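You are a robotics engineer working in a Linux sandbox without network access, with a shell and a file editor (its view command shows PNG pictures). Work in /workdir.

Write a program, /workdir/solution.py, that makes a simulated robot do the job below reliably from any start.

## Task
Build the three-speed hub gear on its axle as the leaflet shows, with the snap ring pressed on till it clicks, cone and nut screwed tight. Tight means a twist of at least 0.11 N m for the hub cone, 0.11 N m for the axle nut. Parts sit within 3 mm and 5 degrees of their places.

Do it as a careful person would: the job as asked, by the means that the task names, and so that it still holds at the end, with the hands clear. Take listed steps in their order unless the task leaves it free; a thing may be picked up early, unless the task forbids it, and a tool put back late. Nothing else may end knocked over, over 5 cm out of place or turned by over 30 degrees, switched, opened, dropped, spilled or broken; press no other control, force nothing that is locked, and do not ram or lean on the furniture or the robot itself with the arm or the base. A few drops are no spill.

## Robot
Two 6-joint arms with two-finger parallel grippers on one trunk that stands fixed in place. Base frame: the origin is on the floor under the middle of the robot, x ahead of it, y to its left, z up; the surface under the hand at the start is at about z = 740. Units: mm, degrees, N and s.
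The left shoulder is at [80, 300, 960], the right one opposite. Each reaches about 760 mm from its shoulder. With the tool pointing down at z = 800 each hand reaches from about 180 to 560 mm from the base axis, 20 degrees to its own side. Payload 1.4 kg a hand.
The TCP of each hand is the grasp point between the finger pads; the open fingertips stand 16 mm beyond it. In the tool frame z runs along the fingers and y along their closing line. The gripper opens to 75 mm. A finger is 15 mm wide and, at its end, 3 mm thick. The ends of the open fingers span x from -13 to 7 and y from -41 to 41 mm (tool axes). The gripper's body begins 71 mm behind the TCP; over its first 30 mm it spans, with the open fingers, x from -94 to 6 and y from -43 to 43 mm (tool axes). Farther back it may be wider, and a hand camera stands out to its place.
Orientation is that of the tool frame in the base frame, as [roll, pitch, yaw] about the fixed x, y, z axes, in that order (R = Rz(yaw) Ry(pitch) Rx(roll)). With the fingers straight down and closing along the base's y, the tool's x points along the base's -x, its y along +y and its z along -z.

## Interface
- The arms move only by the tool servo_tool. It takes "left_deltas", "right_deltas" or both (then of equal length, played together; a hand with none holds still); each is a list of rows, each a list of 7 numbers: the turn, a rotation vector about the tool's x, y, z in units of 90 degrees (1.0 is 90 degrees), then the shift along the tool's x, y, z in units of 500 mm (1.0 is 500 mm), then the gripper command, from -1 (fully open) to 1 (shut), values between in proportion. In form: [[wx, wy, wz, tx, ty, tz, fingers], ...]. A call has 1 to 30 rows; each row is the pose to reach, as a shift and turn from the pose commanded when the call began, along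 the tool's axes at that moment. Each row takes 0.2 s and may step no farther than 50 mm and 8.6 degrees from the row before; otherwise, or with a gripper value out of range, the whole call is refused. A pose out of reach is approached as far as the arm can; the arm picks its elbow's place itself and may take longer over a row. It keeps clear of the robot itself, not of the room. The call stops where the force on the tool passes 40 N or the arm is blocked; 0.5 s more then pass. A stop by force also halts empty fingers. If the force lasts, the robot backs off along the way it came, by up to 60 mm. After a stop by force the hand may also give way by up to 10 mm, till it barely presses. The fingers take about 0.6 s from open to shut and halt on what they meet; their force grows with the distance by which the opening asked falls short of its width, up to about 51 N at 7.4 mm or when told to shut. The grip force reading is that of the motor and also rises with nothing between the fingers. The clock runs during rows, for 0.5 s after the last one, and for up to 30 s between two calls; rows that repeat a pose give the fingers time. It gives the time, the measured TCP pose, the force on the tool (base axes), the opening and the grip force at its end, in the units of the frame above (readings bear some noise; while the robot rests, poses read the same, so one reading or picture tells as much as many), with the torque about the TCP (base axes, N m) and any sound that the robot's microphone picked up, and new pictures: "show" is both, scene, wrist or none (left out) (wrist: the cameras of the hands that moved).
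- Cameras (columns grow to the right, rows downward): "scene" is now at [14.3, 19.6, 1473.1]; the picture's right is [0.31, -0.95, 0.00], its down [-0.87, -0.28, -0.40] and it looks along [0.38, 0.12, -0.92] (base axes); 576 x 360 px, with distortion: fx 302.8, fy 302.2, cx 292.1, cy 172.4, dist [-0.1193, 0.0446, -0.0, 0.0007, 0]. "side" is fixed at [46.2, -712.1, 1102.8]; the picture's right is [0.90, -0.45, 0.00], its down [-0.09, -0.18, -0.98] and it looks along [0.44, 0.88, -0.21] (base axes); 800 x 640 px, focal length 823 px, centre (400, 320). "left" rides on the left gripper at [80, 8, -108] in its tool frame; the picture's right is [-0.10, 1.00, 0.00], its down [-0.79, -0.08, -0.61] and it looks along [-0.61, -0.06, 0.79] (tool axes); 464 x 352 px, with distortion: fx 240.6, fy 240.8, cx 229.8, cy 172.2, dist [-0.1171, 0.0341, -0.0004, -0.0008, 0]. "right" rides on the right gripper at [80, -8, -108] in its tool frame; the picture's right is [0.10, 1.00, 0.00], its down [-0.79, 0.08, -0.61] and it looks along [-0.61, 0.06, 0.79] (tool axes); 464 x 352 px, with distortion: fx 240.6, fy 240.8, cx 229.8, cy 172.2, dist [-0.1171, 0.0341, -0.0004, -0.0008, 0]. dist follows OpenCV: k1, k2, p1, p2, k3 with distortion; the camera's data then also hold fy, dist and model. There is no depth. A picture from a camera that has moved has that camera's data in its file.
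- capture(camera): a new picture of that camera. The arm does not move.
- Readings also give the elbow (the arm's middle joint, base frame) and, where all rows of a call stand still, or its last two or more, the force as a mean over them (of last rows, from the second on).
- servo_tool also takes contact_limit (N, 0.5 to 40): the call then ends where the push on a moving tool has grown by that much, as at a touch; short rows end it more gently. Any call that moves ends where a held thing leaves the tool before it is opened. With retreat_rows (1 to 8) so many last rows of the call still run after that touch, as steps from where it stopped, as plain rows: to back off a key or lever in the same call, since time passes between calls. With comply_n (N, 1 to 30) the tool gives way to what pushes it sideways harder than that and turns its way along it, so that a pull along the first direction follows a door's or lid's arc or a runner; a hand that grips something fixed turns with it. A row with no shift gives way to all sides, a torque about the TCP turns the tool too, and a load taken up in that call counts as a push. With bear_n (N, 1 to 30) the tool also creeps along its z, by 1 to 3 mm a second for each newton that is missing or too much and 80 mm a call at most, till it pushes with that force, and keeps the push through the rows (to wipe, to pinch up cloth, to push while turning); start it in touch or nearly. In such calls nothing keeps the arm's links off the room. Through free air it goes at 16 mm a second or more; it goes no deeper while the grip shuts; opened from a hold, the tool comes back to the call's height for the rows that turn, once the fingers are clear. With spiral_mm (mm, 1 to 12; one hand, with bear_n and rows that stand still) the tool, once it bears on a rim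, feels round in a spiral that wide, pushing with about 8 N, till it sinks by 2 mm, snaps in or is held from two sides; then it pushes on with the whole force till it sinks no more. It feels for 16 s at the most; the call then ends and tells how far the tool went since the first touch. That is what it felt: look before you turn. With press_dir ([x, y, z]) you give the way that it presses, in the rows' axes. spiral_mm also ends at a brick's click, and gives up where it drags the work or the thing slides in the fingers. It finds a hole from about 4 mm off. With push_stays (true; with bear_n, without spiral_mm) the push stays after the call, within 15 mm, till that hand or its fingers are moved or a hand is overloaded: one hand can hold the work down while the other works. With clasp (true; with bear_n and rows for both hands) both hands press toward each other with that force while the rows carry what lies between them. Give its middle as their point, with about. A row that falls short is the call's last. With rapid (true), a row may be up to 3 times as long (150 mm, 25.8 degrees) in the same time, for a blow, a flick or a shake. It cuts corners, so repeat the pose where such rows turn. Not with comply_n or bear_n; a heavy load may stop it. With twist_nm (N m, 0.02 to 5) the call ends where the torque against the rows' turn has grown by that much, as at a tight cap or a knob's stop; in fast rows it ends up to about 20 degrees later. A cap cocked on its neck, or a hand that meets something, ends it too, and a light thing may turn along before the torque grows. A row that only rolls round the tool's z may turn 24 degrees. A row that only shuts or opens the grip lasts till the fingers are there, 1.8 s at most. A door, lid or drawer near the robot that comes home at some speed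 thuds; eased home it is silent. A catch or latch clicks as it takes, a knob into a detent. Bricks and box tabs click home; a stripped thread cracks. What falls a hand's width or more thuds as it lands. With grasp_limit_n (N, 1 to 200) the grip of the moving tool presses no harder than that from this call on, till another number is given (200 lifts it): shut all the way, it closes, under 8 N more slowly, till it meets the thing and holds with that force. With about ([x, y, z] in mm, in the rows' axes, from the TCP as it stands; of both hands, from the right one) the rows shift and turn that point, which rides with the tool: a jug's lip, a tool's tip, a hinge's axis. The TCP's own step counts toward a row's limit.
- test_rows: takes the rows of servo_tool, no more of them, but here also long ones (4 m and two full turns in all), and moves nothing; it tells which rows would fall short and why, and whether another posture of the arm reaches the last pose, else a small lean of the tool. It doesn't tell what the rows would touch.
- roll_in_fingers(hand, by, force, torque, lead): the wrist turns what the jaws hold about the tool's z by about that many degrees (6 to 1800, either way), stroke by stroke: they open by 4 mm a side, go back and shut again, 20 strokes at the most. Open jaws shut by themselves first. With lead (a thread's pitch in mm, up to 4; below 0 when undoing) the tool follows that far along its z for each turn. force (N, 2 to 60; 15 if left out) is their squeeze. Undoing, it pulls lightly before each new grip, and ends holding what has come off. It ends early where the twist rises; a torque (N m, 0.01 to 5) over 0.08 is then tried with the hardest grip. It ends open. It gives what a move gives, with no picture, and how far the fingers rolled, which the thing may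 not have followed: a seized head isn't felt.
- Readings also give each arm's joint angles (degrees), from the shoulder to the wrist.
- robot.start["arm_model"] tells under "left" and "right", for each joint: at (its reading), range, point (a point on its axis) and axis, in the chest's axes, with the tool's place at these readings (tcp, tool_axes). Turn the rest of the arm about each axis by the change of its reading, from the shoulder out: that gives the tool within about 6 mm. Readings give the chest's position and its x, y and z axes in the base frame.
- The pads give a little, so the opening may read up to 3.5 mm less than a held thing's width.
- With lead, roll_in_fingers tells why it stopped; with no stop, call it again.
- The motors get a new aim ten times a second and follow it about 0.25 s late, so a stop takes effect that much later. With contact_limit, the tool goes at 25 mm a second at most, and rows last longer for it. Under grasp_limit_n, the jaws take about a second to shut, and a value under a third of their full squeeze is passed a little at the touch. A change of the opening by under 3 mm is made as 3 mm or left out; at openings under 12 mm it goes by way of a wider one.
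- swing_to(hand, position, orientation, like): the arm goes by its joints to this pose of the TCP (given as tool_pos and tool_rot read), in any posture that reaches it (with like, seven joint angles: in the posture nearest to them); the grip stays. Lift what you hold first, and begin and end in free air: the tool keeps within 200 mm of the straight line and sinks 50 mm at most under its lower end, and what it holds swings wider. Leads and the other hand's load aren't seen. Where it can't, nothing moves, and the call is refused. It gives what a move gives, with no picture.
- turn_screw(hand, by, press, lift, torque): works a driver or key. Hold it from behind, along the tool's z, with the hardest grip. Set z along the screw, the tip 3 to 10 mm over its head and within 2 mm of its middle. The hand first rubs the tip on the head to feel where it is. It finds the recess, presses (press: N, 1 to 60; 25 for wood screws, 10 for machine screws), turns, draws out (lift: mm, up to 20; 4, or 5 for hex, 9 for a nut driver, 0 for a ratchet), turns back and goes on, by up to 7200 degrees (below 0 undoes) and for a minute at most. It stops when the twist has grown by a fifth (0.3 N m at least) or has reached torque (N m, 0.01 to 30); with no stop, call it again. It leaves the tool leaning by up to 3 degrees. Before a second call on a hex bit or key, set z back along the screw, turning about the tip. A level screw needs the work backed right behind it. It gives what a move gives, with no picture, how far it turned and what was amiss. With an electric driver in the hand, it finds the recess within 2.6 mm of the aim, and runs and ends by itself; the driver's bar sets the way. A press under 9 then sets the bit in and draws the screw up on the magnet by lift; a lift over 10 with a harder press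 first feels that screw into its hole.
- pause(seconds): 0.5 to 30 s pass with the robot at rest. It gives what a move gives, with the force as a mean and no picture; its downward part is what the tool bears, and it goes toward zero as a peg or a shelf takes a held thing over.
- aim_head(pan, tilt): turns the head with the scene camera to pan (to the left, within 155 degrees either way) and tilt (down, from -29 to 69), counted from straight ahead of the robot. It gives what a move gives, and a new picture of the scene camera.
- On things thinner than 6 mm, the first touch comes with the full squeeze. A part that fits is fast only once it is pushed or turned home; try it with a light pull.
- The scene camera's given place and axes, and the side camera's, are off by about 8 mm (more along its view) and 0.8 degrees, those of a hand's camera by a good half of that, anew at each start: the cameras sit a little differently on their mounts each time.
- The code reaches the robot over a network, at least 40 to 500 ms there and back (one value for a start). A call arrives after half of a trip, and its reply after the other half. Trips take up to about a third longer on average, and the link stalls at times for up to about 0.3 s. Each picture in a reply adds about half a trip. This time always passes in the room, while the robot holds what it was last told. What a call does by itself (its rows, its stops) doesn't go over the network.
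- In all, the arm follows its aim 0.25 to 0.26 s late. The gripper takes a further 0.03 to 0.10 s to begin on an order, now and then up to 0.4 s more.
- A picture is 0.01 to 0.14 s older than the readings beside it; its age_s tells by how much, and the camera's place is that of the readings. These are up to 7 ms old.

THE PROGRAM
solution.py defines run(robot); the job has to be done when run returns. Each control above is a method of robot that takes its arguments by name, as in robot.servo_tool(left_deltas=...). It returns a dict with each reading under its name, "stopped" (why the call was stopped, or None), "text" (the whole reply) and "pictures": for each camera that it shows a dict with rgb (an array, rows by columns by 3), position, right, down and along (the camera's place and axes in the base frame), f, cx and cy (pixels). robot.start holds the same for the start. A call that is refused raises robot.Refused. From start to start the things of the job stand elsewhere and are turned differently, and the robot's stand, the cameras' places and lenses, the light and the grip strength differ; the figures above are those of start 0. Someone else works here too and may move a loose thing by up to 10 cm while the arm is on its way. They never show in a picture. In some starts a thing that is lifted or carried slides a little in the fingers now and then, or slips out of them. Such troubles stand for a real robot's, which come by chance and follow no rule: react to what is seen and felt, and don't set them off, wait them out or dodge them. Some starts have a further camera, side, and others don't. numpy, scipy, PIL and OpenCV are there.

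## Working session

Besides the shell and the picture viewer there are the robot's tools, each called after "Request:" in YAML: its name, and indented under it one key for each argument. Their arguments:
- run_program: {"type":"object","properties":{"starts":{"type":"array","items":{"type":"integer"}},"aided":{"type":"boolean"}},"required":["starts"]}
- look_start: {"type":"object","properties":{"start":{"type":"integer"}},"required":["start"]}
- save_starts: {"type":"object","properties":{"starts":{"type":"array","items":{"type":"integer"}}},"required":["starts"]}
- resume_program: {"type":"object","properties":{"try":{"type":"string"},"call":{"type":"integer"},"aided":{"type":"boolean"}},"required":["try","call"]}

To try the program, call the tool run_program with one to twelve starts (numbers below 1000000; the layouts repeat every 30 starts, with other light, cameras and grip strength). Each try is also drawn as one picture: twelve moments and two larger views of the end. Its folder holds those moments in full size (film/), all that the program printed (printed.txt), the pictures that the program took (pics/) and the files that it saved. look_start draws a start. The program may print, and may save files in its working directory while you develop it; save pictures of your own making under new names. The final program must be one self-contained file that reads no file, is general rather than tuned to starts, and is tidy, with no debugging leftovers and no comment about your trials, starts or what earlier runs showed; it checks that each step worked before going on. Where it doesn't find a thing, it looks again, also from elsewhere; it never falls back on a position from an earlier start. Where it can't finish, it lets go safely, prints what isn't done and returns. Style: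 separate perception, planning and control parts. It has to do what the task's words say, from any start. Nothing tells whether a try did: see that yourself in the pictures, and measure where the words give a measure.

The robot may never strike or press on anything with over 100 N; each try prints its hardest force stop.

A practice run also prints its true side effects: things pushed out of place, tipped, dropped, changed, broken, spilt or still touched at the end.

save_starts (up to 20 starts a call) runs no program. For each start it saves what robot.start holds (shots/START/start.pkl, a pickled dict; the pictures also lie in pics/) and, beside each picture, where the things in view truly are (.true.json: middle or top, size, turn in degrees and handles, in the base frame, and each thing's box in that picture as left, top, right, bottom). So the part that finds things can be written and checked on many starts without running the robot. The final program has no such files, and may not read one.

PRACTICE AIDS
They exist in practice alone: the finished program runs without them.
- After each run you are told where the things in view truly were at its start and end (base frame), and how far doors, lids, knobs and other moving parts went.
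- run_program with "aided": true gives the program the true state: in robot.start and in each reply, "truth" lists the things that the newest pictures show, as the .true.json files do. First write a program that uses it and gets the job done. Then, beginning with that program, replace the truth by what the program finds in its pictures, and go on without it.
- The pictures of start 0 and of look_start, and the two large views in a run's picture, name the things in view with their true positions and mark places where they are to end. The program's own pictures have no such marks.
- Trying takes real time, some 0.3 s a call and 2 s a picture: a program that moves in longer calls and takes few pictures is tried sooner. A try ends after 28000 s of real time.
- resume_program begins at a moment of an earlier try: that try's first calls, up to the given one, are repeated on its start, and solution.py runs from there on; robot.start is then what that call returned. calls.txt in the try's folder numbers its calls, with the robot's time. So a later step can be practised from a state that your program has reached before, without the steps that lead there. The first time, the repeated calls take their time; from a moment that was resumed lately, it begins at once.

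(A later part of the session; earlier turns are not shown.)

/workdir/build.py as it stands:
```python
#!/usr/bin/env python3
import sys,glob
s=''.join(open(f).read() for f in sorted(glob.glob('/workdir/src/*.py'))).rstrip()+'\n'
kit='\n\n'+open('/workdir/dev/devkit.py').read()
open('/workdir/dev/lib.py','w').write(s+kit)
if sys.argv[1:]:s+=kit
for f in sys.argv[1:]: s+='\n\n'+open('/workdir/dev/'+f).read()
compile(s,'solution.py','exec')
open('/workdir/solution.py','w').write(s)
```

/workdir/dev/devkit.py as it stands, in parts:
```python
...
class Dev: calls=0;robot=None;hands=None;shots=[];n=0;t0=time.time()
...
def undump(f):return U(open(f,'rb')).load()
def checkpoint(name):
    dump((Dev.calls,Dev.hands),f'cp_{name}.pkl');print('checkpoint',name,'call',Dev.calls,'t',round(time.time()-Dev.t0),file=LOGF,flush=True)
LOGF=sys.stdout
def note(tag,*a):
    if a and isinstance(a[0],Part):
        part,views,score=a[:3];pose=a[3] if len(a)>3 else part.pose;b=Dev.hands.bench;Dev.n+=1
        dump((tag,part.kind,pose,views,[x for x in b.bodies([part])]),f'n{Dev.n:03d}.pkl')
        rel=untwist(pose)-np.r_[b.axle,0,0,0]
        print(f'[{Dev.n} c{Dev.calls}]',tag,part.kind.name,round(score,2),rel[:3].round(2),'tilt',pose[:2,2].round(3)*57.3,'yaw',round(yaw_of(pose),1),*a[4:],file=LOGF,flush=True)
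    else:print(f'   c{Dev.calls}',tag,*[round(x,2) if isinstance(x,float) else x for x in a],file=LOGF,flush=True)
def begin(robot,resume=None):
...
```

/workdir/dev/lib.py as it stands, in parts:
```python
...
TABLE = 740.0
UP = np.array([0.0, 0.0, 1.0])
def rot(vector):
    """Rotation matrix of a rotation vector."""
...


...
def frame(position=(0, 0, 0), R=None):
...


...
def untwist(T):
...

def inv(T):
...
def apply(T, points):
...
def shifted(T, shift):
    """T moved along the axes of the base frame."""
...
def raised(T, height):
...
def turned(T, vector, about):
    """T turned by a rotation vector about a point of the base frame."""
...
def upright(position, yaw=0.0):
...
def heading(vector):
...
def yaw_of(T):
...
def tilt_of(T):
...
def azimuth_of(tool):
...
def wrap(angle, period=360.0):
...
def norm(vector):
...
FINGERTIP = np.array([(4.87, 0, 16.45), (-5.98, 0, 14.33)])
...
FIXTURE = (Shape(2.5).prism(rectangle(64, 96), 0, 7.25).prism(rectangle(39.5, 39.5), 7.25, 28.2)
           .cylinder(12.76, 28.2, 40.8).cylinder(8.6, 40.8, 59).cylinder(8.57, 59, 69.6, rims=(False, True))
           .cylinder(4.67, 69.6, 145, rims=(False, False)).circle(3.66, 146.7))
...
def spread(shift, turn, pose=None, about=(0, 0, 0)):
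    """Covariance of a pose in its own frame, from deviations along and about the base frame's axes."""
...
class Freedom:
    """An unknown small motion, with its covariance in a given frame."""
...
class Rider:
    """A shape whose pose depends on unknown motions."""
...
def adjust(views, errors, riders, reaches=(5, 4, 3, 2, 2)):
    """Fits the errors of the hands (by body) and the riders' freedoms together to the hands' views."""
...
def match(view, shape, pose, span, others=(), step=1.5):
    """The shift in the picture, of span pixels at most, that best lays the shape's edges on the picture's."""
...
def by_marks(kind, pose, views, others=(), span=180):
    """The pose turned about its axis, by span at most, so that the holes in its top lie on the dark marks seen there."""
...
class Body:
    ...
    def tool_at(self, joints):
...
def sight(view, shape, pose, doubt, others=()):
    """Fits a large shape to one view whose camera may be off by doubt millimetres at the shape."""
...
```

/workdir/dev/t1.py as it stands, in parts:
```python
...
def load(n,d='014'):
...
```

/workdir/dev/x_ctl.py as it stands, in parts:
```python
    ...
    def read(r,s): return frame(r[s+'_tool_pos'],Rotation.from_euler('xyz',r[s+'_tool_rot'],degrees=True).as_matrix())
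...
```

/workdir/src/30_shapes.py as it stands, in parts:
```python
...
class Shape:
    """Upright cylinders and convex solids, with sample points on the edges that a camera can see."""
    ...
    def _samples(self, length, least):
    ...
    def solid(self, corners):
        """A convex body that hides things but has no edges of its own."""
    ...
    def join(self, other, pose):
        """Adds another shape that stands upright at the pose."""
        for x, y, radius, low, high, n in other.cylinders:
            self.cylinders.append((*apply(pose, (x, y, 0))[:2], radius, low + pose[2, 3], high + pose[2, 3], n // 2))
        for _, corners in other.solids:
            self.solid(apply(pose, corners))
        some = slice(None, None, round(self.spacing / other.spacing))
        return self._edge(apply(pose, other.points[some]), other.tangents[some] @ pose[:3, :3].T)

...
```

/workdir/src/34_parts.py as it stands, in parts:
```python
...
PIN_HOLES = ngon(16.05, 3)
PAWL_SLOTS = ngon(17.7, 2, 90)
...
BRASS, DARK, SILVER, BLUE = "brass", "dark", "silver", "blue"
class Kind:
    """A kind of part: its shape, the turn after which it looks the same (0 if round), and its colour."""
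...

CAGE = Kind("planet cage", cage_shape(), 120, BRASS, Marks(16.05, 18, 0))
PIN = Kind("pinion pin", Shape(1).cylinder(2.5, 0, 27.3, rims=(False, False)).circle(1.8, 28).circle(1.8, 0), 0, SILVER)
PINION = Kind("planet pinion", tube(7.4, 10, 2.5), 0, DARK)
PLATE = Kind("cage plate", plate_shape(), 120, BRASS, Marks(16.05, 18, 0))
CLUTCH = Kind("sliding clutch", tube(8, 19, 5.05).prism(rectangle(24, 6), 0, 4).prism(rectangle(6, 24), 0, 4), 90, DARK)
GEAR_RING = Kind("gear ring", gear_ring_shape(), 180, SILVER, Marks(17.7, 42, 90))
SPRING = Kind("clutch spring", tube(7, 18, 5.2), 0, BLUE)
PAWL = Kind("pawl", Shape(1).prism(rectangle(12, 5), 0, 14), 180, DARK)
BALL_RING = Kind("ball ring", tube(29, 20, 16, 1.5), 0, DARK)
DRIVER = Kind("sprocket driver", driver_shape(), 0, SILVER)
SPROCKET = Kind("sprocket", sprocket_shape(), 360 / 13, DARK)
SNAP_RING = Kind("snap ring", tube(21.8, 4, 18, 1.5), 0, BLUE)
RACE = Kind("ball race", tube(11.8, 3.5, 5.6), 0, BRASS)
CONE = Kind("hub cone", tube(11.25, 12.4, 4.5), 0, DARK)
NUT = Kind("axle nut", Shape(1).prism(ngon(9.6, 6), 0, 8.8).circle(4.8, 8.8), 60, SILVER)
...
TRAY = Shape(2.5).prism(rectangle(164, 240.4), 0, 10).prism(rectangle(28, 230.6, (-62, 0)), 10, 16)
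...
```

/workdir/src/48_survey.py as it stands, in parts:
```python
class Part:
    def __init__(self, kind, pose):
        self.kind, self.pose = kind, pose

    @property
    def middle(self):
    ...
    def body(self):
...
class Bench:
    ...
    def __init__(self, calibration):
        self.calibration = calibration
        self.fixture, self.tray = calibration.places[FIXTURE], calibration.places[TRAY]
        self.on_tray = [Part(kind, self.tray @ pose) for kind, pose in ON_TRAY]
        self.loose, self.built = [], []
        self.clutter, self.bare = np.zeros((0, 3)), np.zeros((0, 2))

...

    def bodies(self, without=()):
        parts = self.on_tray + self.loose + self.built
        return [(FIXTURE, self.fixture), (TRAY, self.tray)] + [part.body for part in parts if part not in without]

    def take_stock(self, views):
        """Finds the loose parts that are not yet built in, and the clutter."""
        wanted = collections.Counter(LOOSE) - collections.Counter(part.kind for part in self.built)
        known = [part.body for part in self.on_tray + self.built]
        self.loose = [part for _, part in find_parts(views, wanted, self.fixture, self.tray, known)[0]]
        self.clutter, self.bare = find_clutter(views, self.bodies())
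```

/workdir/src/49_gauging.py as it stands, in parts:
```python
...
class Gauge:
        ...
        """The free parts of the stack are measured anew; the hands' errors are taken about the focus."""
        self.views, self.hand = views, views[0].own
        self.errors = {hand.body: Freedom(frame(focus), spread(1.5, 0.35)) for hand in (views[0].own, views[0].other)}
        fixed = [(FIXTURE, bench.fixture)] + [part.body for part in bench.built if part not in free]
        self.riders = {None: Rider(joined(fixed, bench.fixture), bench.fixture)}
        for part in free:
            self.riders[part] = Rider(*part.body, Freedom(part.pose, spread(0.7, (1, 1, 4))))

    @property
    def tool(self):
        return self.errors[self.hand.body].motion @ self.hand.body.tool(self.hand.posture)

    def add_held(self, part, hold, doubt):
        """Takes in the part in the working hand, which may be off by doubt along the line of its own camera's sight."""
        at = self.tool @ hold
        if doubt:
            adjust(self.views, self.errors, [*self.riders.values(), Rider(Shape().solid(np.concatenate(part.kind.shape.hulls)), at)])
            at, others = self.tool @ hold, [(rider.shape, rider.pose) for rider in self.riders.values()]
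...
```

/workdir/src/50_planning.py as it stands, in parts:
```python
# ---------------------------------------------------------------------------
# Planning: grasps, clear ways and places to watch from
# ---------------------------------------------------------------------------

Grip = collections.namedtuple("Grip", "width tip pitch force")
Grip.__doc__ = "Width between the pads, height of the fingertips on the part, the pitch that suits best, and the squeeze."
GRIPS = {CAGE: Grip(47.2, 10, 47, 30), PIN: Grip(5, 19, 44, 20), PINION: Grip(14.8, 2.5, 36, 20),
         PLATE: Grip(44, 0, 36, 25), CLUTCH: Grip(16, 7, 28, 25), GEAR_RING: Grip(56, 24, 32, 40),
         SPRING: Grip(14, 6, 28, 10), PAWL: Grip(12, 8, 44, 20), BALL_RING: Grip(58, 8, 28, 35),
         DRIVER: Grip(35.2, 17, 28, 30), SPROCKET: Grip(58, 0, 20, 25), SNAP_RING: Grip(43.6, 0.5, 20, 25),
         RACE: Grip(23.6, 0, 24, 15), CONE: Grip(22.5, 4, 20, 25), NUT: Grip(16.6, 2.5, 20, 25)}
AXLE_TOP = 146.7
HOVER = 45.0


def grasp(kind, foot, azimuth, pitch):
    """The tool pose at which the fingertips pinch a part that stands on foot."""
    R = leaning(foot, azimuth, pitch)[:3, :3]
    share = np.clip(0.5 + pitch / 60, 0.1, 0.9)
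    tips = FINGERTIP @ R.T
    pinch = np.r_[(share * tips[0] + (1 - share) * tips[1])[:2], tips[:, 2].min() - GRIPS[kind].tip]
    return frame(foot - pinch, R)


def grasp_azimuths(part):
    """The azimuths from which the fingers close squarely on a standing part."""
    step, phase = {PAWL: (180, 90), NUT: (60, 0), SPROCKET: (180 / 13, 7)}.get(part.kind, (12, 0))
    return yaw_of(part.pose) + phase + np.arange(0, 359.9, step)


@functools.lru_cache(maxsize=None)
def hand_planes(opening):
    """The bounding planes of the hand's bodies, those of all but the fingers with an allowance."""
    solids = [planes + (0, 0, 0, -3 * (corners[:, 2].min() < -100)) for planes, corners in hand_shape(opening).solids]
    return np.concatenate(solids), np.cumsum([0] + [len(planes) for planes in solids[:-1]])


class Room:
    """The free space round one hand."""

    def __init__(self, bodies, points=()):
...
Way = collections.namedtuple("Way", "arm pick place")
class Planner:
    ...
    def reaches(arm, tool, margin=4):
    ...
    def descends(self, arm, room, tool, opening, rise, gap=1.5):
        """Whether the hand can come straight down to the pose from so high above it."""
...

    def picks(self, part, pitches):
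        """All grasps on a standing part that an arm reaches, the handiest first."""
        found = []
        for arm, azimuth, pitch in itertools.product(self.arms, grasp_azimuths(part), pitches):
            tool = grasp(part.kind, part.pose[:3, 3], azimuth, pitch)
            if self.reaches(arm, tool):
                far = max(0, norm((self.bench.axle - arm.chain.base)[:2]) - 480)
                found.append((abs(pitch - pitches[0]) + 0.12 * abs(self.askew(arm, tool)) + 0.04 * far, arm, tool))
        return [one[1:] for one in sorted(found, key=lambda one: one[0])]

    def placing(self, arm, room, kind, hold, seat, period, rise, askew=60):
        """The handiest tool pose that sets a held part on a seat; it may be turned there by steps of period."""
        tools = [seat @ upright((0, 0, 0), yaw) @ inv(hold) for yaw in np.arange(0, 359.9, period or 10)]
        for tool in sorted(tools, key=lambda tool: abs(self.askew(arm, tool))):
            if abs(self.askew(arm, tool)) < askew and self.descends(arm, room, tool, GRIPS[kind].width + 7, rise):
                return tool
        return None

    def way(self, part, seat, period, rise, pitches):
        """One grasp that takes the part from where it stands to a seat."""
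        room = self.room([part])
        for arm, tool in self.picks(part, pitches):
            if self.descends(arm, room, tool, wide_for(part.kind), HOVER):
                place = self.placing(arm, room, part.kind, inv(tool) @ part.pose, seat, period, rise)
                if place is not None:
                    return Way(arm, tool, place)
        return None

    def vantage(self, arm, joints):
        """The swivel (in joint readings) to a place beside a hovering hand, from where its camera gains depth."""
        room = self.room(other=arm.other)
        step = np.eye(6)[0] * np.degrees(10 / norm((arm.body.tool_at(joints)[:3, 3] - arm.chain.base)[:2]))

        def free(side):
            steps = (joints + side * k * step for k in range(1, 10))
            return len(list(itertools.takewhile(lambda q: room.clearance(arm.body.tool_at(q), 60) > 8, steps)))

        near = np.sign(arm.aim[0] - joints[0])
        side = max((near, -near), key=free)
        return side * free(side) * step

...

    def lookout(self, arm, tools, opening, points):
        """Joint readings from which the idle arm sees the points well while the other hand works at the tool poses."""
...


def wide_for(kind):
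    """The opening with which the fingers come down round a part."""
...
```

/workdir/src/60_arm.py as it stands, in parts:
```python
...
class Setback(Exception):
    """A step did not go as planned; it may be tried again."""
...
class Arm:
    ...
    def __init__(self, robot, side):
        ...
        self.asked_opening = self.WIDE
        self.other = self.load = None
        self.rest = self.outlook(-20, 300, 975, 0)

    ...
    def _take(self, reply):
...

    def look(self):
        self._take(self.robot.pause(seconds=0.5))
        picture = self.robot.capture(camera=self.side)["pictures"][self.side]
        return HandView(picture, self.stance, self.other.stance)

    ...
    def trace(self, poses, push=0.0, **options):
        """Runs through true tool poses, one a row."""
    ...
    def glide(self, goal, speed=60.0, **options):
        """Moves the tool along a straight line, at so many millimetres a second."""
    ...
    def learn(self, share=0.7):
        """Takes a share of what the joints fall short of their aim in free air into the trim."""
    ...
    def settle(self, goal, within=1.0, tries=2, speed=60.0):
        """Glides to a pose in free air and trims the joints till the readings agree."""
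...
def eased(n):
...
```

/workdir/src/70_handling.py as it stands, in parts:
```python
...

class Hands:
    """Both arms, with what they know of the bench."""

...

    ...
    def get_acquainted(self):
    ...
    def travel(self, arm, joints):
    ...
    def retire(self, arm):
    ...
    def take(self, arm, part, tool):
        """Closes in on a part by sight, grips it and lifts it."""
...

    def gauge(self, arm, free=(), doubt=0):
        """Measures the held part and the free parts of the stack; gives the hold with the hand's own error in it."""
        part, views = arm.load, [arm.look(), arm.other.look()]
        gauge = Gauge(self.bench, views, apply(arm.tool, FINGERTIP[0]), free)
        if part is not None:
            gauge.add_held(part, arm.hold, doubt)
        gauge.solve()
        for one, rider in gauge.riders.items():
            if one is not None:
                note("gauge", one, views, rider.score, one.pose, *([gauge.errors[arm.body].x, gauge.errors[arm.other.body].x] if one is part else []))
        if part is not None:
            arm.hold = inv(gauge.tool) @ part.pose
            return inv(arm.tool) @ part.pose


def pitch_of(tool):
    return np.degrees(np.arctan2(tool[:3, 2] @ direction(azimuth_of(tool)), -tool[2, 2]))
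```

View /workdir/pics/a.png

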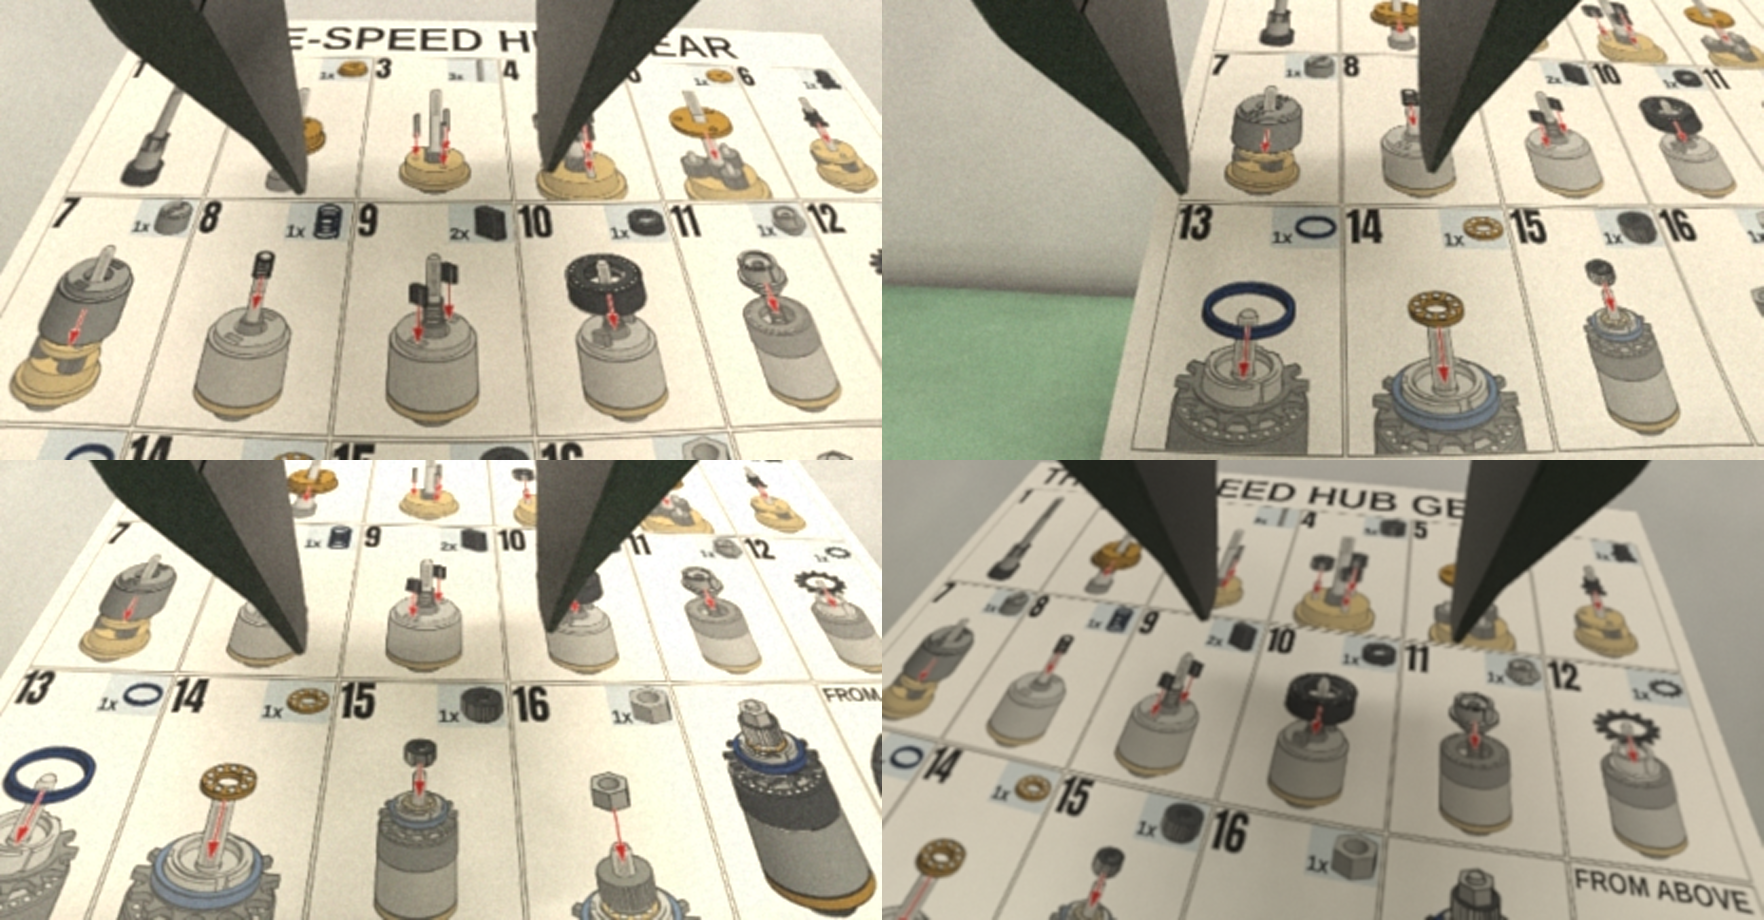

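```bash
cd /workdir && python3 - <<'EOF'
import re
def sub(f,a,b):
    s=open(f).read();assert s.count(a)==1,(f,a,s.count(a));open(f,'w').write(s.replace(a,b))
sub('src/34_parts.py','CAGE = Kind("planet cage"','AXLE = Kind("axle", FIXTURE, 180, SILVER)\nCAGE = Kind("planet cage"')
sub('src/48_survey.py','''        self.kind, self.pose = kind, pose
''','''        self.kind, self.pose = kind, pose
        self.carrier = None
''')
sub('src/48_survey.py','''        self.loose, self.built = [], []
''','''        self.loose, self.built = [], [Part(AXLE, self.fixture)]
''')
sub('src/48_survey.py','''    @property
    def stack(self):
        return [(FIXTURE, self.fixture)] + [part.body for part in self.built]

    def bodies(self, without=()):
        parts = self.on_tray + self.loose + self.built
        return [(FIXTURE, self.fixture), (TRAY, self.tray)] + [part.body for part in parts if part not in without]
''','''    def bodies(self, without=()):
        return [(TRAY, self.tray)] + [part.body for part in self.on_tray + self.loose + self.built if part not in without]

    def riders(self, carrier):
        """The parts that turn with a part on the axle."""
        return [part for part in self.built if carrier in part.carriers]

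    def move(self, part, pose):
        motion = pose @ inv(part.pose)
        for one in part, *self.riders(part):
            one.pose = motion @ one.pose

    def sites(self, step):
        """The places of a step that are still empty."""
        sites = [Site(step, carrier, offset) for carrier in self.built if carrier.kind is step.carrier for offset in step.offsets]
        return [site for site in sites if all(norm((part.pose - site.seat())[:2, 3]) > 8 for part in self.built if part.kind is step.kind)]
''')
sub('src/48_survey.py','''    @property
    def lying(self):''','''    @property
    def carriers(self):
        return [] if self.carrier is None else [self.carrier, *self.carrier.carriers]

    @property
    def lying(self):''')
sub('src/48_survey.py','known = [part.body for part in self.on_tray + self.built]','known = [part.body for part in self.on_tray + self.built[1:]]')
open('src/36_leaflet.py','w').write('''# ---------------------------------------------------------------------------
# The leaflet
# ---------------------------------------------------------------------------

AXLE_TOP = 146.7
Step = collections.namedtuple("Step", "kind carrier height entries offsets period", defaults=([(0, 0)], 0))
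Step.__doc__ = """A part, the part that locates it, its foot's height once seated, the heights at which it enters a fit,
its places on the locating part, and the turns by which it fits there (0 if any)."""
LEAFLET = [Step(CAGE, AXLE, 41.4, (AXLE_TOP, 69.6)),
           Step(PIN, CAGE, 49.6, (59.4,), PIN_HOLES),
           Step(PINION, PIN, 59.4, (77.6,)),
           Step(PLATE, CAGE, 69.4, (AXLE_TOP, 77.6), period=120),
           Step(CLUTCH, AXLE, 74.4, (AXLE_TOP,)),
           Step(GEAR_RING, CAGE, 46.4, (74.4,)),
           Step(SPRING, AXLE, 93.4, (AXLE_TOP,)),
           Step(PAWL, GEAR_RING, 80.4, (86.4,), PAWL_SLOTS, 180),
           Step(BALL_RING, GEAR_RING, 80.4, (94.4,)),
           Step(DRIVER, BALL_RING, 90.4, (111.4, 100.4)),
           Step(SPROCKET, DRIVER, 104.4, (118.4,), period=120),
           Step(SNAP_RING, DRIVER, 109.4, (118.4,)),
           Step(RACE, AXLE, 112.4, (AXLE_TOP,)),
           Step(CONE, AXLE, 116, (AXLE_TOP,)),
           Step(NUT, AXLE, 129, (AXLE_TOP,))]


class Site(collections.namedtuple("Site", "step carrier offset")):
    """One place of a step."""

    def seat(self, yaw=0.0, height=None):
        """The part's pose there, turned as near to yaw as it fits, or the same at another height."""
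        if self.step.period:
            yaw += wrap(yaw_of(self.carrier.pose) - yaw, self.step.period)
        top = apply(self.carrier.pose, (*self.offset, self.carrier.kind.height))
        return upright((*top[:2], TABLE + (self.step.height if height is None else height)), yaw)

    @property
    def eccentric(self):
        return self.step.kind in (PIN, PINION, PAWL)

    @property
    def movable(self):
        """The parts that locate the place and may have shifted on the axle, outermost first."""
        return [part for part in (self.carrier, *self.carrier.carriers) if part.kind is not AXLE][::-1]


''')
open('src/49_gauging.py','w').write('''# ---------------------------------------------------------------------------
# Perception: gauging parts at the axle with both hands' cameras
# ---------------------------------------------------------------------------

def in_fingers(hold, kind):
    """Covariance of a held part's pose: it may slide and swing between the pads, but hardly across them."""
    narrow = kind.radius < 8
    return spread((2, 0.2 if narrow else 0.6, 2), (0.5, 2, 0.5) if narrow else 2, hold, apply(inv(hold), FINGERTIP[0]))


def joined(bodies, origin, spacing=1.5):
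    """One shape, in the frame origin, of upright bodies."""
    return functools.reduce(lambda shape, body: shape.join(body[0], inv(origin) @ body[1]), bodies, Shape(spacing))


def likeliest(shape, poses, views, others, penalties=0.0):
    """The one of the poses at which the shape's edges best suit the views."""
    merits = [sum(match(view, shape, pose, 0, others)[1] for view in views) for pose in poses]
    return poses[np.argmax(np.subtract(merits, penalties))]


class Gauge:
    """What a view by the working hand and one by the watching hand show of the stack on the axle."""

    def __init__(self, bench, views, focus, free=()):
        """The free parts of the stack are measured anew; the hands' errors are taken about the focus."""
        self.bench, self.views, self.hand = bench, views, views[0].own
        self.errors = {hand.body: Freedom(frame(focus), spread(1.5, 0.35)) for hand in (views[0].own, views[0].other)}
        self.riders, self.held = {}, None
        groups = collections.defaultdict(list)
        for part in bench.built:
            groups[next((one for one in (part, *part.carriers) if one in free), bench.built[0])].append(part.body)
        for part, bodies in groups.items():
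            freedoms = self.riders[part.carrier].freedoms if part.carrier in free else ()
            if part in free:
                freedoms += (Freedom(part.pose, spread(0.25, (1.2, 1.2, 1)) if freedoms else spread(0.6, (0.7, 0.7, 4))),)
            self.riders[part] = Rider(joined(bodies, part.pose, 1.0 if part in free else 1.5), part.pose, *freedoms)

    @property
    def tool(self):
        return self.errors[self.hand.body].motion @ self.hand.body.tool(self.hand.posture)

    def others(self, *parts):
        return [(rider.shape, rider.pose) for part, rider in self.riders.items() if part not in parts]

    def register(self, load=None, hold=None):
        """Finds the hands' errors from the stack alone."""
        cover = [] if load is None else [Rider(Shape().solid(np.concatenate(load.kind.shape.hulls)), self.tool @ hold)]
        adjust(self.views, self.errors, [*self.riders.values(), *cover], (5, 3, 2))

    def add_held(self, part, hold, doubt):
        """Takes in the part in the working hand, which may be off by doubt along the line of its own camera's sight."""
        at = self.tool @ hold
        if doubt:
            sight_line, steps = at[:3, 3] - self.views[0].pose[:3, 3], np.arange(-doubt, doubt + 0.1, 0.7)
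            poses = [shifted(at, step * sight_line / norm(sight_line)) for step in steps]
            at = likeliest(part.kind.shape, poses, self.views[1:], self.others(), 0.01 * np.abs(steps))
        error = self.errors[self.hand.body]
        start = inv(error.motion) @ at
        self.riders[part] = Rider(part.kind.shape, start, error, Freedom(start, in_fingers(inv(self.tool) @ at, part.kind)))
        self.held = part

    def find_turn(self, carrier):
        """Finds how far a free part has spun on the axle, by what it carries or else by its marks."""
        pose, riders = self.riders[carrier].pose, self.bench.riders(carrier)
        others = self.others(carrier, *riders)
        if len(riders) >= 2:
            turns = np.arange(-50, 51, 2.5)
            found = likeliest(joined([part.body for part in riders], carrier.pose, 1.0), [pose @ upright((0, 0, 0), turn) for turn in turns],
                              self.views, [*others, (carrier.kind.shape, pose)], 0.001 * np.abs(turns))
        else:
            found = by_marks(carrier.kind, pose, self.views, others, 50)[0]
        freedom = self.riders[carrier].freedoms[0]
        for rider in self.riders.values():
            if freedom in rider.freedoms:
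                rider.start = turned(rider.start, UP * wrap(yaw_of(found) - yaw_of(pose)), freedom.pose[:3, 3])

    def solve(self):
        adjust(self.views, self.errors, list(self.riders.values()), (4, 3, 2, 2))
        for part, rider in self.riders.items():
            if rider.freedoms:
                bare = part.kind.marks and not self.bench.riders(part)
                span = 180 if part is self.held else 8
                self.bench.move(part, by_marks(part.kind, rider.pose, self.views, self.others(part), span)[0] if bare else rider.pose)


''')
sub('src/30_shapes.py','''low + pose[2, 3], high + pose[2, 3], n // 2))''','''low + pose[2, 3], high + pose[2, 3],
                                   n and self._samples(high - low, 2)))''')
sub('src/30_shapes.py','''        some = slice(None, None, round(self.spacing / other.spacing))
''','''        some = slice(None, None, max(1, round(self.spacing / other.spacing)))
''')
sub('src/50_planning.py','AXLE_TOP = 146.7\n','')
s=open('src/50_planning.py').read()
a=s.index('    def picks(');b=s.index('    def vantage(')
s=s[:a]+'''    def picks(self, part, pitches):
        """All grasps on a standing part that an arm reaches, each with its cost."""
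        for arm, azimuth, pitch in itertools.product(self.arms, grasp_azimuths(part), pitches):
            tool = grasp(part.kind, part.pose[:3, 3], azimuth, pitch)
            if abs(self.askew(arm, tool)) < 75 and self.reaches(arm, tool):
                yield abs(pitch - pitches[0]) + 0.12 * abs(self.askew(arm, tool)), arm, tool

    def placings(self, arm, site, hold):
        """The tool poses that seat a held part, each with its cost, the handiest first."""
        found = []
        for yaw in np.arange(0, 359.9, site.step.period or 8):
            seat = site.seat(yaw)
            tool = seat @ inv(hold)
            askew, aside = abs(self.askew(arm, tool)), site.eccentric * abs(wrap(azimuth_of(tool) - heading(self.bench.axle - seat[:3, 3])))
            if askew < 46 and aside < 21:
                found.append((0.2 * askew + 0.3 * aside + 0.04 * max(0, norm((seat[:3, 3] - arm.chain.base)[:2]) - 480), tool))
        return sorted(found, key=lambda one: one[0])

    def seats(self, arm, room, step, tool):
        """Whether the hand can bring the part of a step down to the tool pose."""
        rise = max(step.entries) - step.height + 10
        return self.descends(arm, room, tool, loose_for(step.kind), rise, GAP_AT_AXLE)

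    def placing(self, arm, room, site, hold):
        return next((tool for _, tool in self.placings(arm, site, hold) if self.seats(arm, room, site.step, tool)), None)

    def presented(self, arm, site):
        """The site as it will be once its carrier is turned to face the arm."""
        if not site.eccentric:
            return site
        axle, carrier = self.bench.axle, site.carrier
        turn = heading(arm.chain.base - axle) - heading(site.seat()[:3, 3] - axle)
        return site._replace(carrier=Part(carrier.kind, turned(carrier.pose, UP * turn, axle)))

    def way(self, part, site):
        """The handiest grasp that takes the part from where it stands to the site."""
        root = site.movable[:1] * site.eccentric
        room, options = self.room([part, *(self.bench.riders(root[0]) if root else ())]), []
        for cost, arm, pick in self.picks(part, pitches_for(part.kind)):
            options += [(cost + more, arm, pick, place) for more, place in self.placings(arm, self.presented(arm, site), inv(pick) @ part.pose)[:1]]
        for _, arm, pick, place in sorted(options, key=lambda option: option[0]):
            if self.descends(arm, room, pick, wide_for(part.kind), HOVER) and self.seats(arm, room, site.step, place):
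                return Way(arm, pick, place)
        return None

    def stroke(self, arm, part, pitch):
        """The bearings between which the hand can hold a part on the axle, and the tool pose for each bearing."""
        room, foot = self.room([part]), np.r_[self.bench.axle[:2], part.pose[2, 3]]
        ahead = heading(foot - arm.chain.base)

        def tool(azimuth):
            return grasp(part.kind, foot, azimuth, pitch)

        def free(azimuth):
            return self.descends(arm, room, tool(azimuth), wide_for(part.kind), 30, GAP_AT_AXLE)

        ends = [list(itertools.takewhile(free, ahead + side * np.arange(0, 46, 5)))[-1:] for side in (-1, 1)]
        return (ends[0][0], ends[1][0], tool) if all(ends) else None

'''+s[b:]
s=s.replace('''def wide_for(kind):''','''def pitches_for(kind):
    best = GRIPS[kind].pitch
    return [best + change for change in (0, 3, -3, 6, -6, 10, -10, 14, 18, 22) if best + change <= 52]


def loose_for(kind):
    """The opening that lets a part go."""
    return max(13, GRIPS[kind].width + 7)


def wide_for(kind):''').replace('HOVER = 45.0\n','HOVER = 45.0\nGAP_AT_AXLE = 0.5\n')
open('src/50_planning.py','w').write(s)
s=open('src/70_handling.py').read()
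a=s.index('    def gauge(');b=s.index('def pitch_of')
s=s[:a]+'''    def gauge(self, arm, free=(), doubt=0):
        """Measures the held part and the free parts of the stack; gives the hold with the hand's own error in it."""
        part, views = arm.load, [arm.look(), arm.other.look(still=True)]
        gauge = Gauge(self.bench, views, apply(arm.tool, FINGERTIP[0]), free)
        gauge.register(part, arm.hold)
        if part is not None:
            gauge.add_held(part, arm.hold, doubt)
        if free and free[0].kind.marks:
            gauge.find_turn(free[0])
        gauge.solve()
        note("gauge", part or free[-1], views, gauge.riders[part or free[-1]].score, None, "|", [round(rider.score, 2) for rider in gauge.riders.values()], *[untwist(one.pose)[[0, 1, 2, 5]] - np.r_[self.bench.axle, 0] for one in free])
        if part is not None:
            arm.hold = inv(gauge.tool) @ part.pose
            return inv(arm.tool) @ part.pose

    def watch(self, arm, tools, heights):
        """Brings the idle arm to where it sees the axle while this one works at the tool poses."""
        points = self.bench.axle + np.outer(heights, UP)
        joints = self.planner.lookout(arm.other, tools, points)
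        if arm.other.opening > 20:
            arm.other.grip(0)
        self.travel(arm.other, joints)

    def turn(self, arm, part, angle):
        """Turns a part on the axle, stroke by stroke."""
        grip = GRIPS[part.kind]
        strokes = ((one, self.planner.stroke(one, part, pitch)) for one in (arm, arm.other) for pitch in pitches_for(part.kind))
        arm, (low, high, tool) = next(((one, found) for one, found in strokes if found and found[1] - found[0] >= 30))
        count = math.ceil(abs(angle) / (high - low))
        arc = (low + high) / 2 + angle / count * (eased(math.ceil(abs(angle) / count / 3) + 2) - 0.5)
        start = (low + high - angle / count) / 2
        note("turn", arm.side, angle, low, high, count)
        self.retire(arm.other)
        self.travel(arm, arm.body.joints(raised(tool(start), AXLE_TOP + TABLE - part.pose[2, 3])))
        arm.grip(wide_for(part.kind))
        for stroke in range(count):
            if stroke:
                arm.trace([tool(azimuth) for azimuth in arc[::-2]])
            arm.settle(tool(start), 1.5)
            arm.grip(0, grasp_limit_n=grip.force / 2)
            before = azimuth_of(arm.tool)
            note("gripped", arm.opening, grip.width)
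            arm.trace([tool(azimuth) for azimuth in arc])
            self.bench.move(part, turned(part.pose, UP * wrap(azimuth_of(arm.tool) - before), part.pose[:3, 3]))
            note("turned", untwist(inv(arm.goal) @ arm.tool), yaw_of(part.pose))
            arm.grip(wide_for(part.kind))
        arm.glide(raised(arm.goal, AXLE_TOP + TABLE - part.pose[2, 3]), 100)

    def present(self, arm, step, hold):
        """An empty site of the step that the arm can reach with this hold, turned toward it if need be."""
        for _ in range(3):
            sites, room = self.bench.sites(step), self.planner.room()
            for site in sites:
                if self.planner.placing(arm, room, site, hold) is not None:
                    return site
            if not sites[0].eccentric:
                break
            facing = heading(arm.chain.base - self.bench.axle)
            angle = min((wrap(facing - heading(site.seat()[:3, 3] - self.bench.axle)) for site in sites), key=abs)
            self.turn(arm, sites[0].movable[0], angle - np.clip(angle, -15, 15))
        raise Setback(f"the {step.kind.name} cannot be brought to its place")

    def bring(self, arm, site):
        """Carries the held part over its site, under the other hand's eye."""
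        step, place = site.step, self.planner.placing(arm, self.planner.room([arm.load]), site, arm.hold)
        if place is None:
            raise Setback(f"the {step.kind.name} is held so that it cannot be seated")
        first = max(step.entries) + 9 - step.height
        self.travel(arm, arm.body.joints(raised(place, max(first, AXLE_TOP + 10 - step.height))))
        arm.glide(raised(place, first), 100)
        self.watch(arm, [raised(place, height) for height in (first, first / 2, 0)], (30, step.height, step.height + first + step.kind.height))
        arm.load.pose = arm.tool @ arm.hold

    def enter(self, arm, site, entry, doubt):
        """Gets the held part's foot past a height at which the fit becomes tight; gives the hold."""
        part = arm.load

        def pose(height, offset=(0, 0)):
            return shifted(site.seat(yaw_of(part.pose), height), (*offset, 0))

        for offset in SEARCH:
            for _ in range(4):
                hold, doubt = self.gauge(arm, site.movable, doubt), 0
                miss = part.pose[:3, 3] - pose(entry + 3)[:3, 3]
                note("miss", miss, wrap(yaw_of(part.pose) - yaw_of(pose(0))))
                if norm(miss[:2]) < 1.3 and abs(miss[2]) < 2 and tilt_of(part.pose) < 2.5:
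                    break
                arm.settle(pose(entry + 3) @ inv(hold), 1.0, 1, 25)
            arm.learn(0.5)
            offset = rot(UP * azimuth_of(arm.goal))[:2, :2] @ offset
            arm.trace([pose(entry + height, offset) @ inv(hold) for height in (2.5, 1.8, 1.1, 0.4, -0.3, -1.2, -2.2, -3.3, -4.5)])
            reached = (arm.tool @ hold)[:3, 3] - pose(entry)[:3, 3]
            note("ENTER", part.kind.name, entry, reached, arm.reply[arm.side + "_wrist_force"])
            if reached[2] < -2:
                return hold
            arm.glide(pose(entry + 3.5) @ inv(hold), 20)
        raise Setback(f"the {part.kind.name} does not go in")

    def lower(self, arm, site):
        """Lowers the held part through its fits on to its seat."""
        part, step, hold = arm.load, site.step, None
        for entry in step.entries:
            if hold is not None:
                arm.settle(site.seat(yaw_of(part.pose), entry + 3.5) @ inv(hold), 1.0, 1, 35)
            hold = self.enter(arm, site, entry, 7 if hold is None else 0)
        seat = site.seat(yaw_of(part.pose))
        arm.glide(raised(seat, -1) @ inv(hold), 25)
        arm.trim = np.zeros(6)
        arm.trace([arm.body.tool_at(arm.aim)] * 0 + [raised(seat, -1) @ inv(hold)] * 2)
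        note("SEAT", part.kind.name, (arm.tool @ hold)[:3, 3] - seat[:3, 3], arm.reply[arm.side + "_wrist_force"])
        part.pose = seat

    def let_go(self, arm, rise):
        arm.trace([arm.tool] * 2)
        arm.grip(loose_for(arm.load.kind))
        arm.load = None
        arm.glide(raised(arm.goal, rise), 40)

    def mount(self, step):
        """Fetches one part of a step and seats it."""
        site = self.bench.sites(step)[0]
        parts = [part for part in self.bench.on_tray + self.bench.loose if part.kind is step.kind and not part.lying]
        part, way = next((part, way) for part in parts for way in [self.planner.way(part, site)] if way)
        arm = way.arm
        note("way", step.kind.name, arm.side, pitch_of(way.pick), self.planner.askew(arm, way.pick), self.planner.askew(arm, way.place))
        site = self.present(arm, step, inv(way.pick) @ part.pose)
        self.take(arm, part, way.pick)
        (self.bench.on_tray if part in self.bench.on_tray else self.bench.loose).remove(part)
        self.bring(arm, site)
        checkpoint(f"over{len(self.bench.built)}", site)
        self.finish(arm, site)

    def finish(self, arm, site):
        part, step = arm.load, site.step
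        self.lower(arm, site)
        self.let_go(arm, 25)
        part.carrier = site.carrier if site.eccentric or step.period else None
        self.bench.built.append(part)
        self.gauge(arm, [*part.carriers[::-1], part])
        arm.glide(raised(arm.goal, max(0, AXLE_TOP - 15 - step.height)), 100)
        checkpoint(f"built{len(self.bench.built) - 1}")


'''+s[b:]
s=s.replace('''class Hands:''','''SEARCH = [(-0.3, 0), (-0.3, 0), (-0.8, 0.7), (-0.8, -0.7), (0.4, 0), (-1.5, 0), (0, 1.2), (0, -1.2)]


class Hands:''')
open('src/70_handling.py','w').write(s)
sub('src/50_planning.py','def lookout(self, arm, tools, opening, points):','def lookout(self, arm, tools, points):')
sub('src/60_arm.py','''    def look(self):
        self._take(self.robot.pause(seconds=0.5))
''','''    def look(self, still=False):
        if not still:
            self._take(self.robot.pause(seconds=0.5))
''')
sub('src/60_arm.py','self.other = self.load = None','self.other = self.load = self.hold = None')
sub('dev/devkit.py','''def checkpoint(name):
''','''def checkpoint(name,extra=None):
    Dev.hands.extra=extra;Dev.hands.n=Dev.n
''')
sub('dev/devkit.py','pose=a[3] if len(a)>3 else part.pose','pose=a[3] if len(a)>3 and a[3] is not None else part.pose')
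sub('dev/devkit.py',"""rel[:3].round(2),'tilt',pose[:2,2].round(3)*57.3,""","""rel[:3].round(1),'tilt',(pose[:2,2]*57.3).round(1),""")
sub('dev/devkit.py',"*[round(x,2) if isinstance(x,float) else x for x in a]","*[round(x,1) if isinstance(x,float) else x.round(1) if isinstance(x,np.ndarray) else x for x in a]")
sub('src/70_handling.py','[round(rider.score, 2) for rider in gauge.riders.values()], *[untwist(one.pose)[[0, 1, 2, 5]] - np.r_[self.bench.axle, 0] for one in free]','np.array([rider.score for rider in gauge.riders.values()]), *[(untwist(one.pose)[[0, 1, 2, 5]] - np.r_[self.bench.axle, 0]).round(1) for one in free]')
sub('src/70_handling.py','[arm.body.tool_at(arm.aim)] * 0 + ','')
EOF
cat > dev/x1.py <<'EOF'
def run(robot):
    h=begin(robot);h.get_acquainted();checkpoint('seen');b=h.bench
    for step in LEAFLET[:5]:
        while b.sites(step):h.mount(step)
EOF
./build.py x1.py
```

```text
(no output)
```

Request:
run_program:
  starts: [0]

```text
start 0: the program crashed; ended at 672 s after 432 calls; force stops 0; side effects: hub plate is still touched; picture: runs/025_start0/film.png
truly, at the start (base frame, mm): planet cage middle [369.0, 134.0, 749.0], turned -79.0 degrees; pinion pin middle [384.0, -37.0, 764.0], turned -88.0 degrees; planet pinion middle [455.0, 141.0, 745.0], turned 22.0 degrees; pinion pin middle [385.0, -77.0, 764.0], turned -88.0 degrees; planet pinion middle [498.0, 298.0, 745.0], turned 144.0 degrees; pinion pin middle [387.0, -117.0, 764.0], turned -88.0 degrees; planet pinion middle [307.0, 232.0, 745.0], turned 96.0 degrees; cage plate middle [441.0, -50.0, 762.0], turned -48.0 degrees; sliding clutch middle [444.0, 341.0, 749.0], turned 67.0 degrees; gear ring middle [308.0, 426.0, 760.0], turned -89.0 degrees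; clutch spring middle [626.0, -198.0, 749.0], turned -124.0 degrees; pawl middle [251.0, -50.0, 747.0], turned -121.0 degrees; pawl middle [488.0, 14.0, 742.0], turned 155.0 degrees; ball ring middle [590.0, 136.0, 750.0], turned -142.0 degrees; sprocket driver middle [613.0, 18.0, 754.0], turned 65.0 degrees; sprocket middle [464.0, -134.0, 762.0], turned -78.0 degrees
truly, at the end (base frame, mm): planet cage middle [458.0, 80.0, 791.0], turned 77.0 degrees; pinion pin middle [463.0, 64.0, 804.0], turned 64.0 degrees; planet pinion middle [455.0, 141.0, 745.0], turned 22.0 degrees; pinion pin middle [469.0, 92.0, 804.0], turned 176.0 degrees; planet pinion middle [442.0, 84.0, 805.0], turned 130.0 degrees; pinion pin middle [442.0, 84.0, 804.0], turned -43.0 degrees; planet pinion middle [452.0, 65.0, 807.0], turned 157.0 degrees; cage plate middle [453.0, 76.0, 895.0], turned 24.0 degrees; sliding clutch middle [444.0, 341.0, 749.0], turned 67.0 degrees; gear ring middle [308.0, 426.0, 760.0], turned -89.0 degrees; clutch spring middle [626.0, -198.0, 749.0], turned -124.0 degrees; pawl middle [251.0, -50.0, 747.0], turned -121.0 degrees; pawl middle [488.0, 14.0, 742.0], turned 155.0 degrees; ball ring middle [590.0, 136.0, 750.0], turned -142.0 degrees; sprocket driver middle [613.0, 18.0, 754.0], turned 65.0 degrees; sprocket middle [464.0, -134.0, 762.0], turned -78.0 degrees
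Traceback (most recent call last):
  File "solution.py", line 2046, in run
    while b.sites(step):h.mount(step)
                        ~~~~~~~^^^^^^
  File "solution.py", line 1977, in mount
    self.finish(arm, site)
    ~~~~~~~~~~~^^^^^^^^^^^
  File "solution.py", line 1981, in finish
    self.lower(arm, site)
    ~~~~~~~~~~^^^^^^^^^^^
  File "solution.py", line 1951, in lower
    hold = self.enter(arm, site, entry, 7 if hold is None else 0)
  File "solution.py", line 1934, in enter
    arm.settle(pose(entry + 3) @ inv(hold), 1.0, 1, 25)
    ~~~~~~~~~~^^^^^^^^^^^^^^^^^^^^^^^^^^^^^^^^^^^^^^^^^
  File "solution.py", line 1727, in settle
    self.glide(goal, speed)
    ~~~~~~~~~~^^^^^^^^^^^^^
  File "solution.py", line 1718, in glide
    self.trace([between(start, goal, part) for part in eased(n)], **options)
    ~~~~~~~~~~^^^^^^^^^^^^^^^^^^^^^^^^^^^^^^^^^^^^^^^^^^^^^^^^^^^^^^^^^^^^^^
  File "solution.py", line 1711, in trace
    self.follow([self.body.joints(pose) for pose in poses], push, **options)
    ~~~~~~~~~~~^^^^^^^^^^^^^^^^^^^^^^^^^^^^^^^^^^^^^^^^^^^^^^^^^^^^^^^^^^^^^
  File "solution.py", line 1693, in follow
    self._send(commands, **options)
    ~~~~~~~~~~^^^^^^^^^^^^^^^^^^^^^
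  File "solution.py", line 1683, in _send
    raise Setback(f"the {self.side} arm fell short")
<run_path>.Setback: the left arm fell short
```

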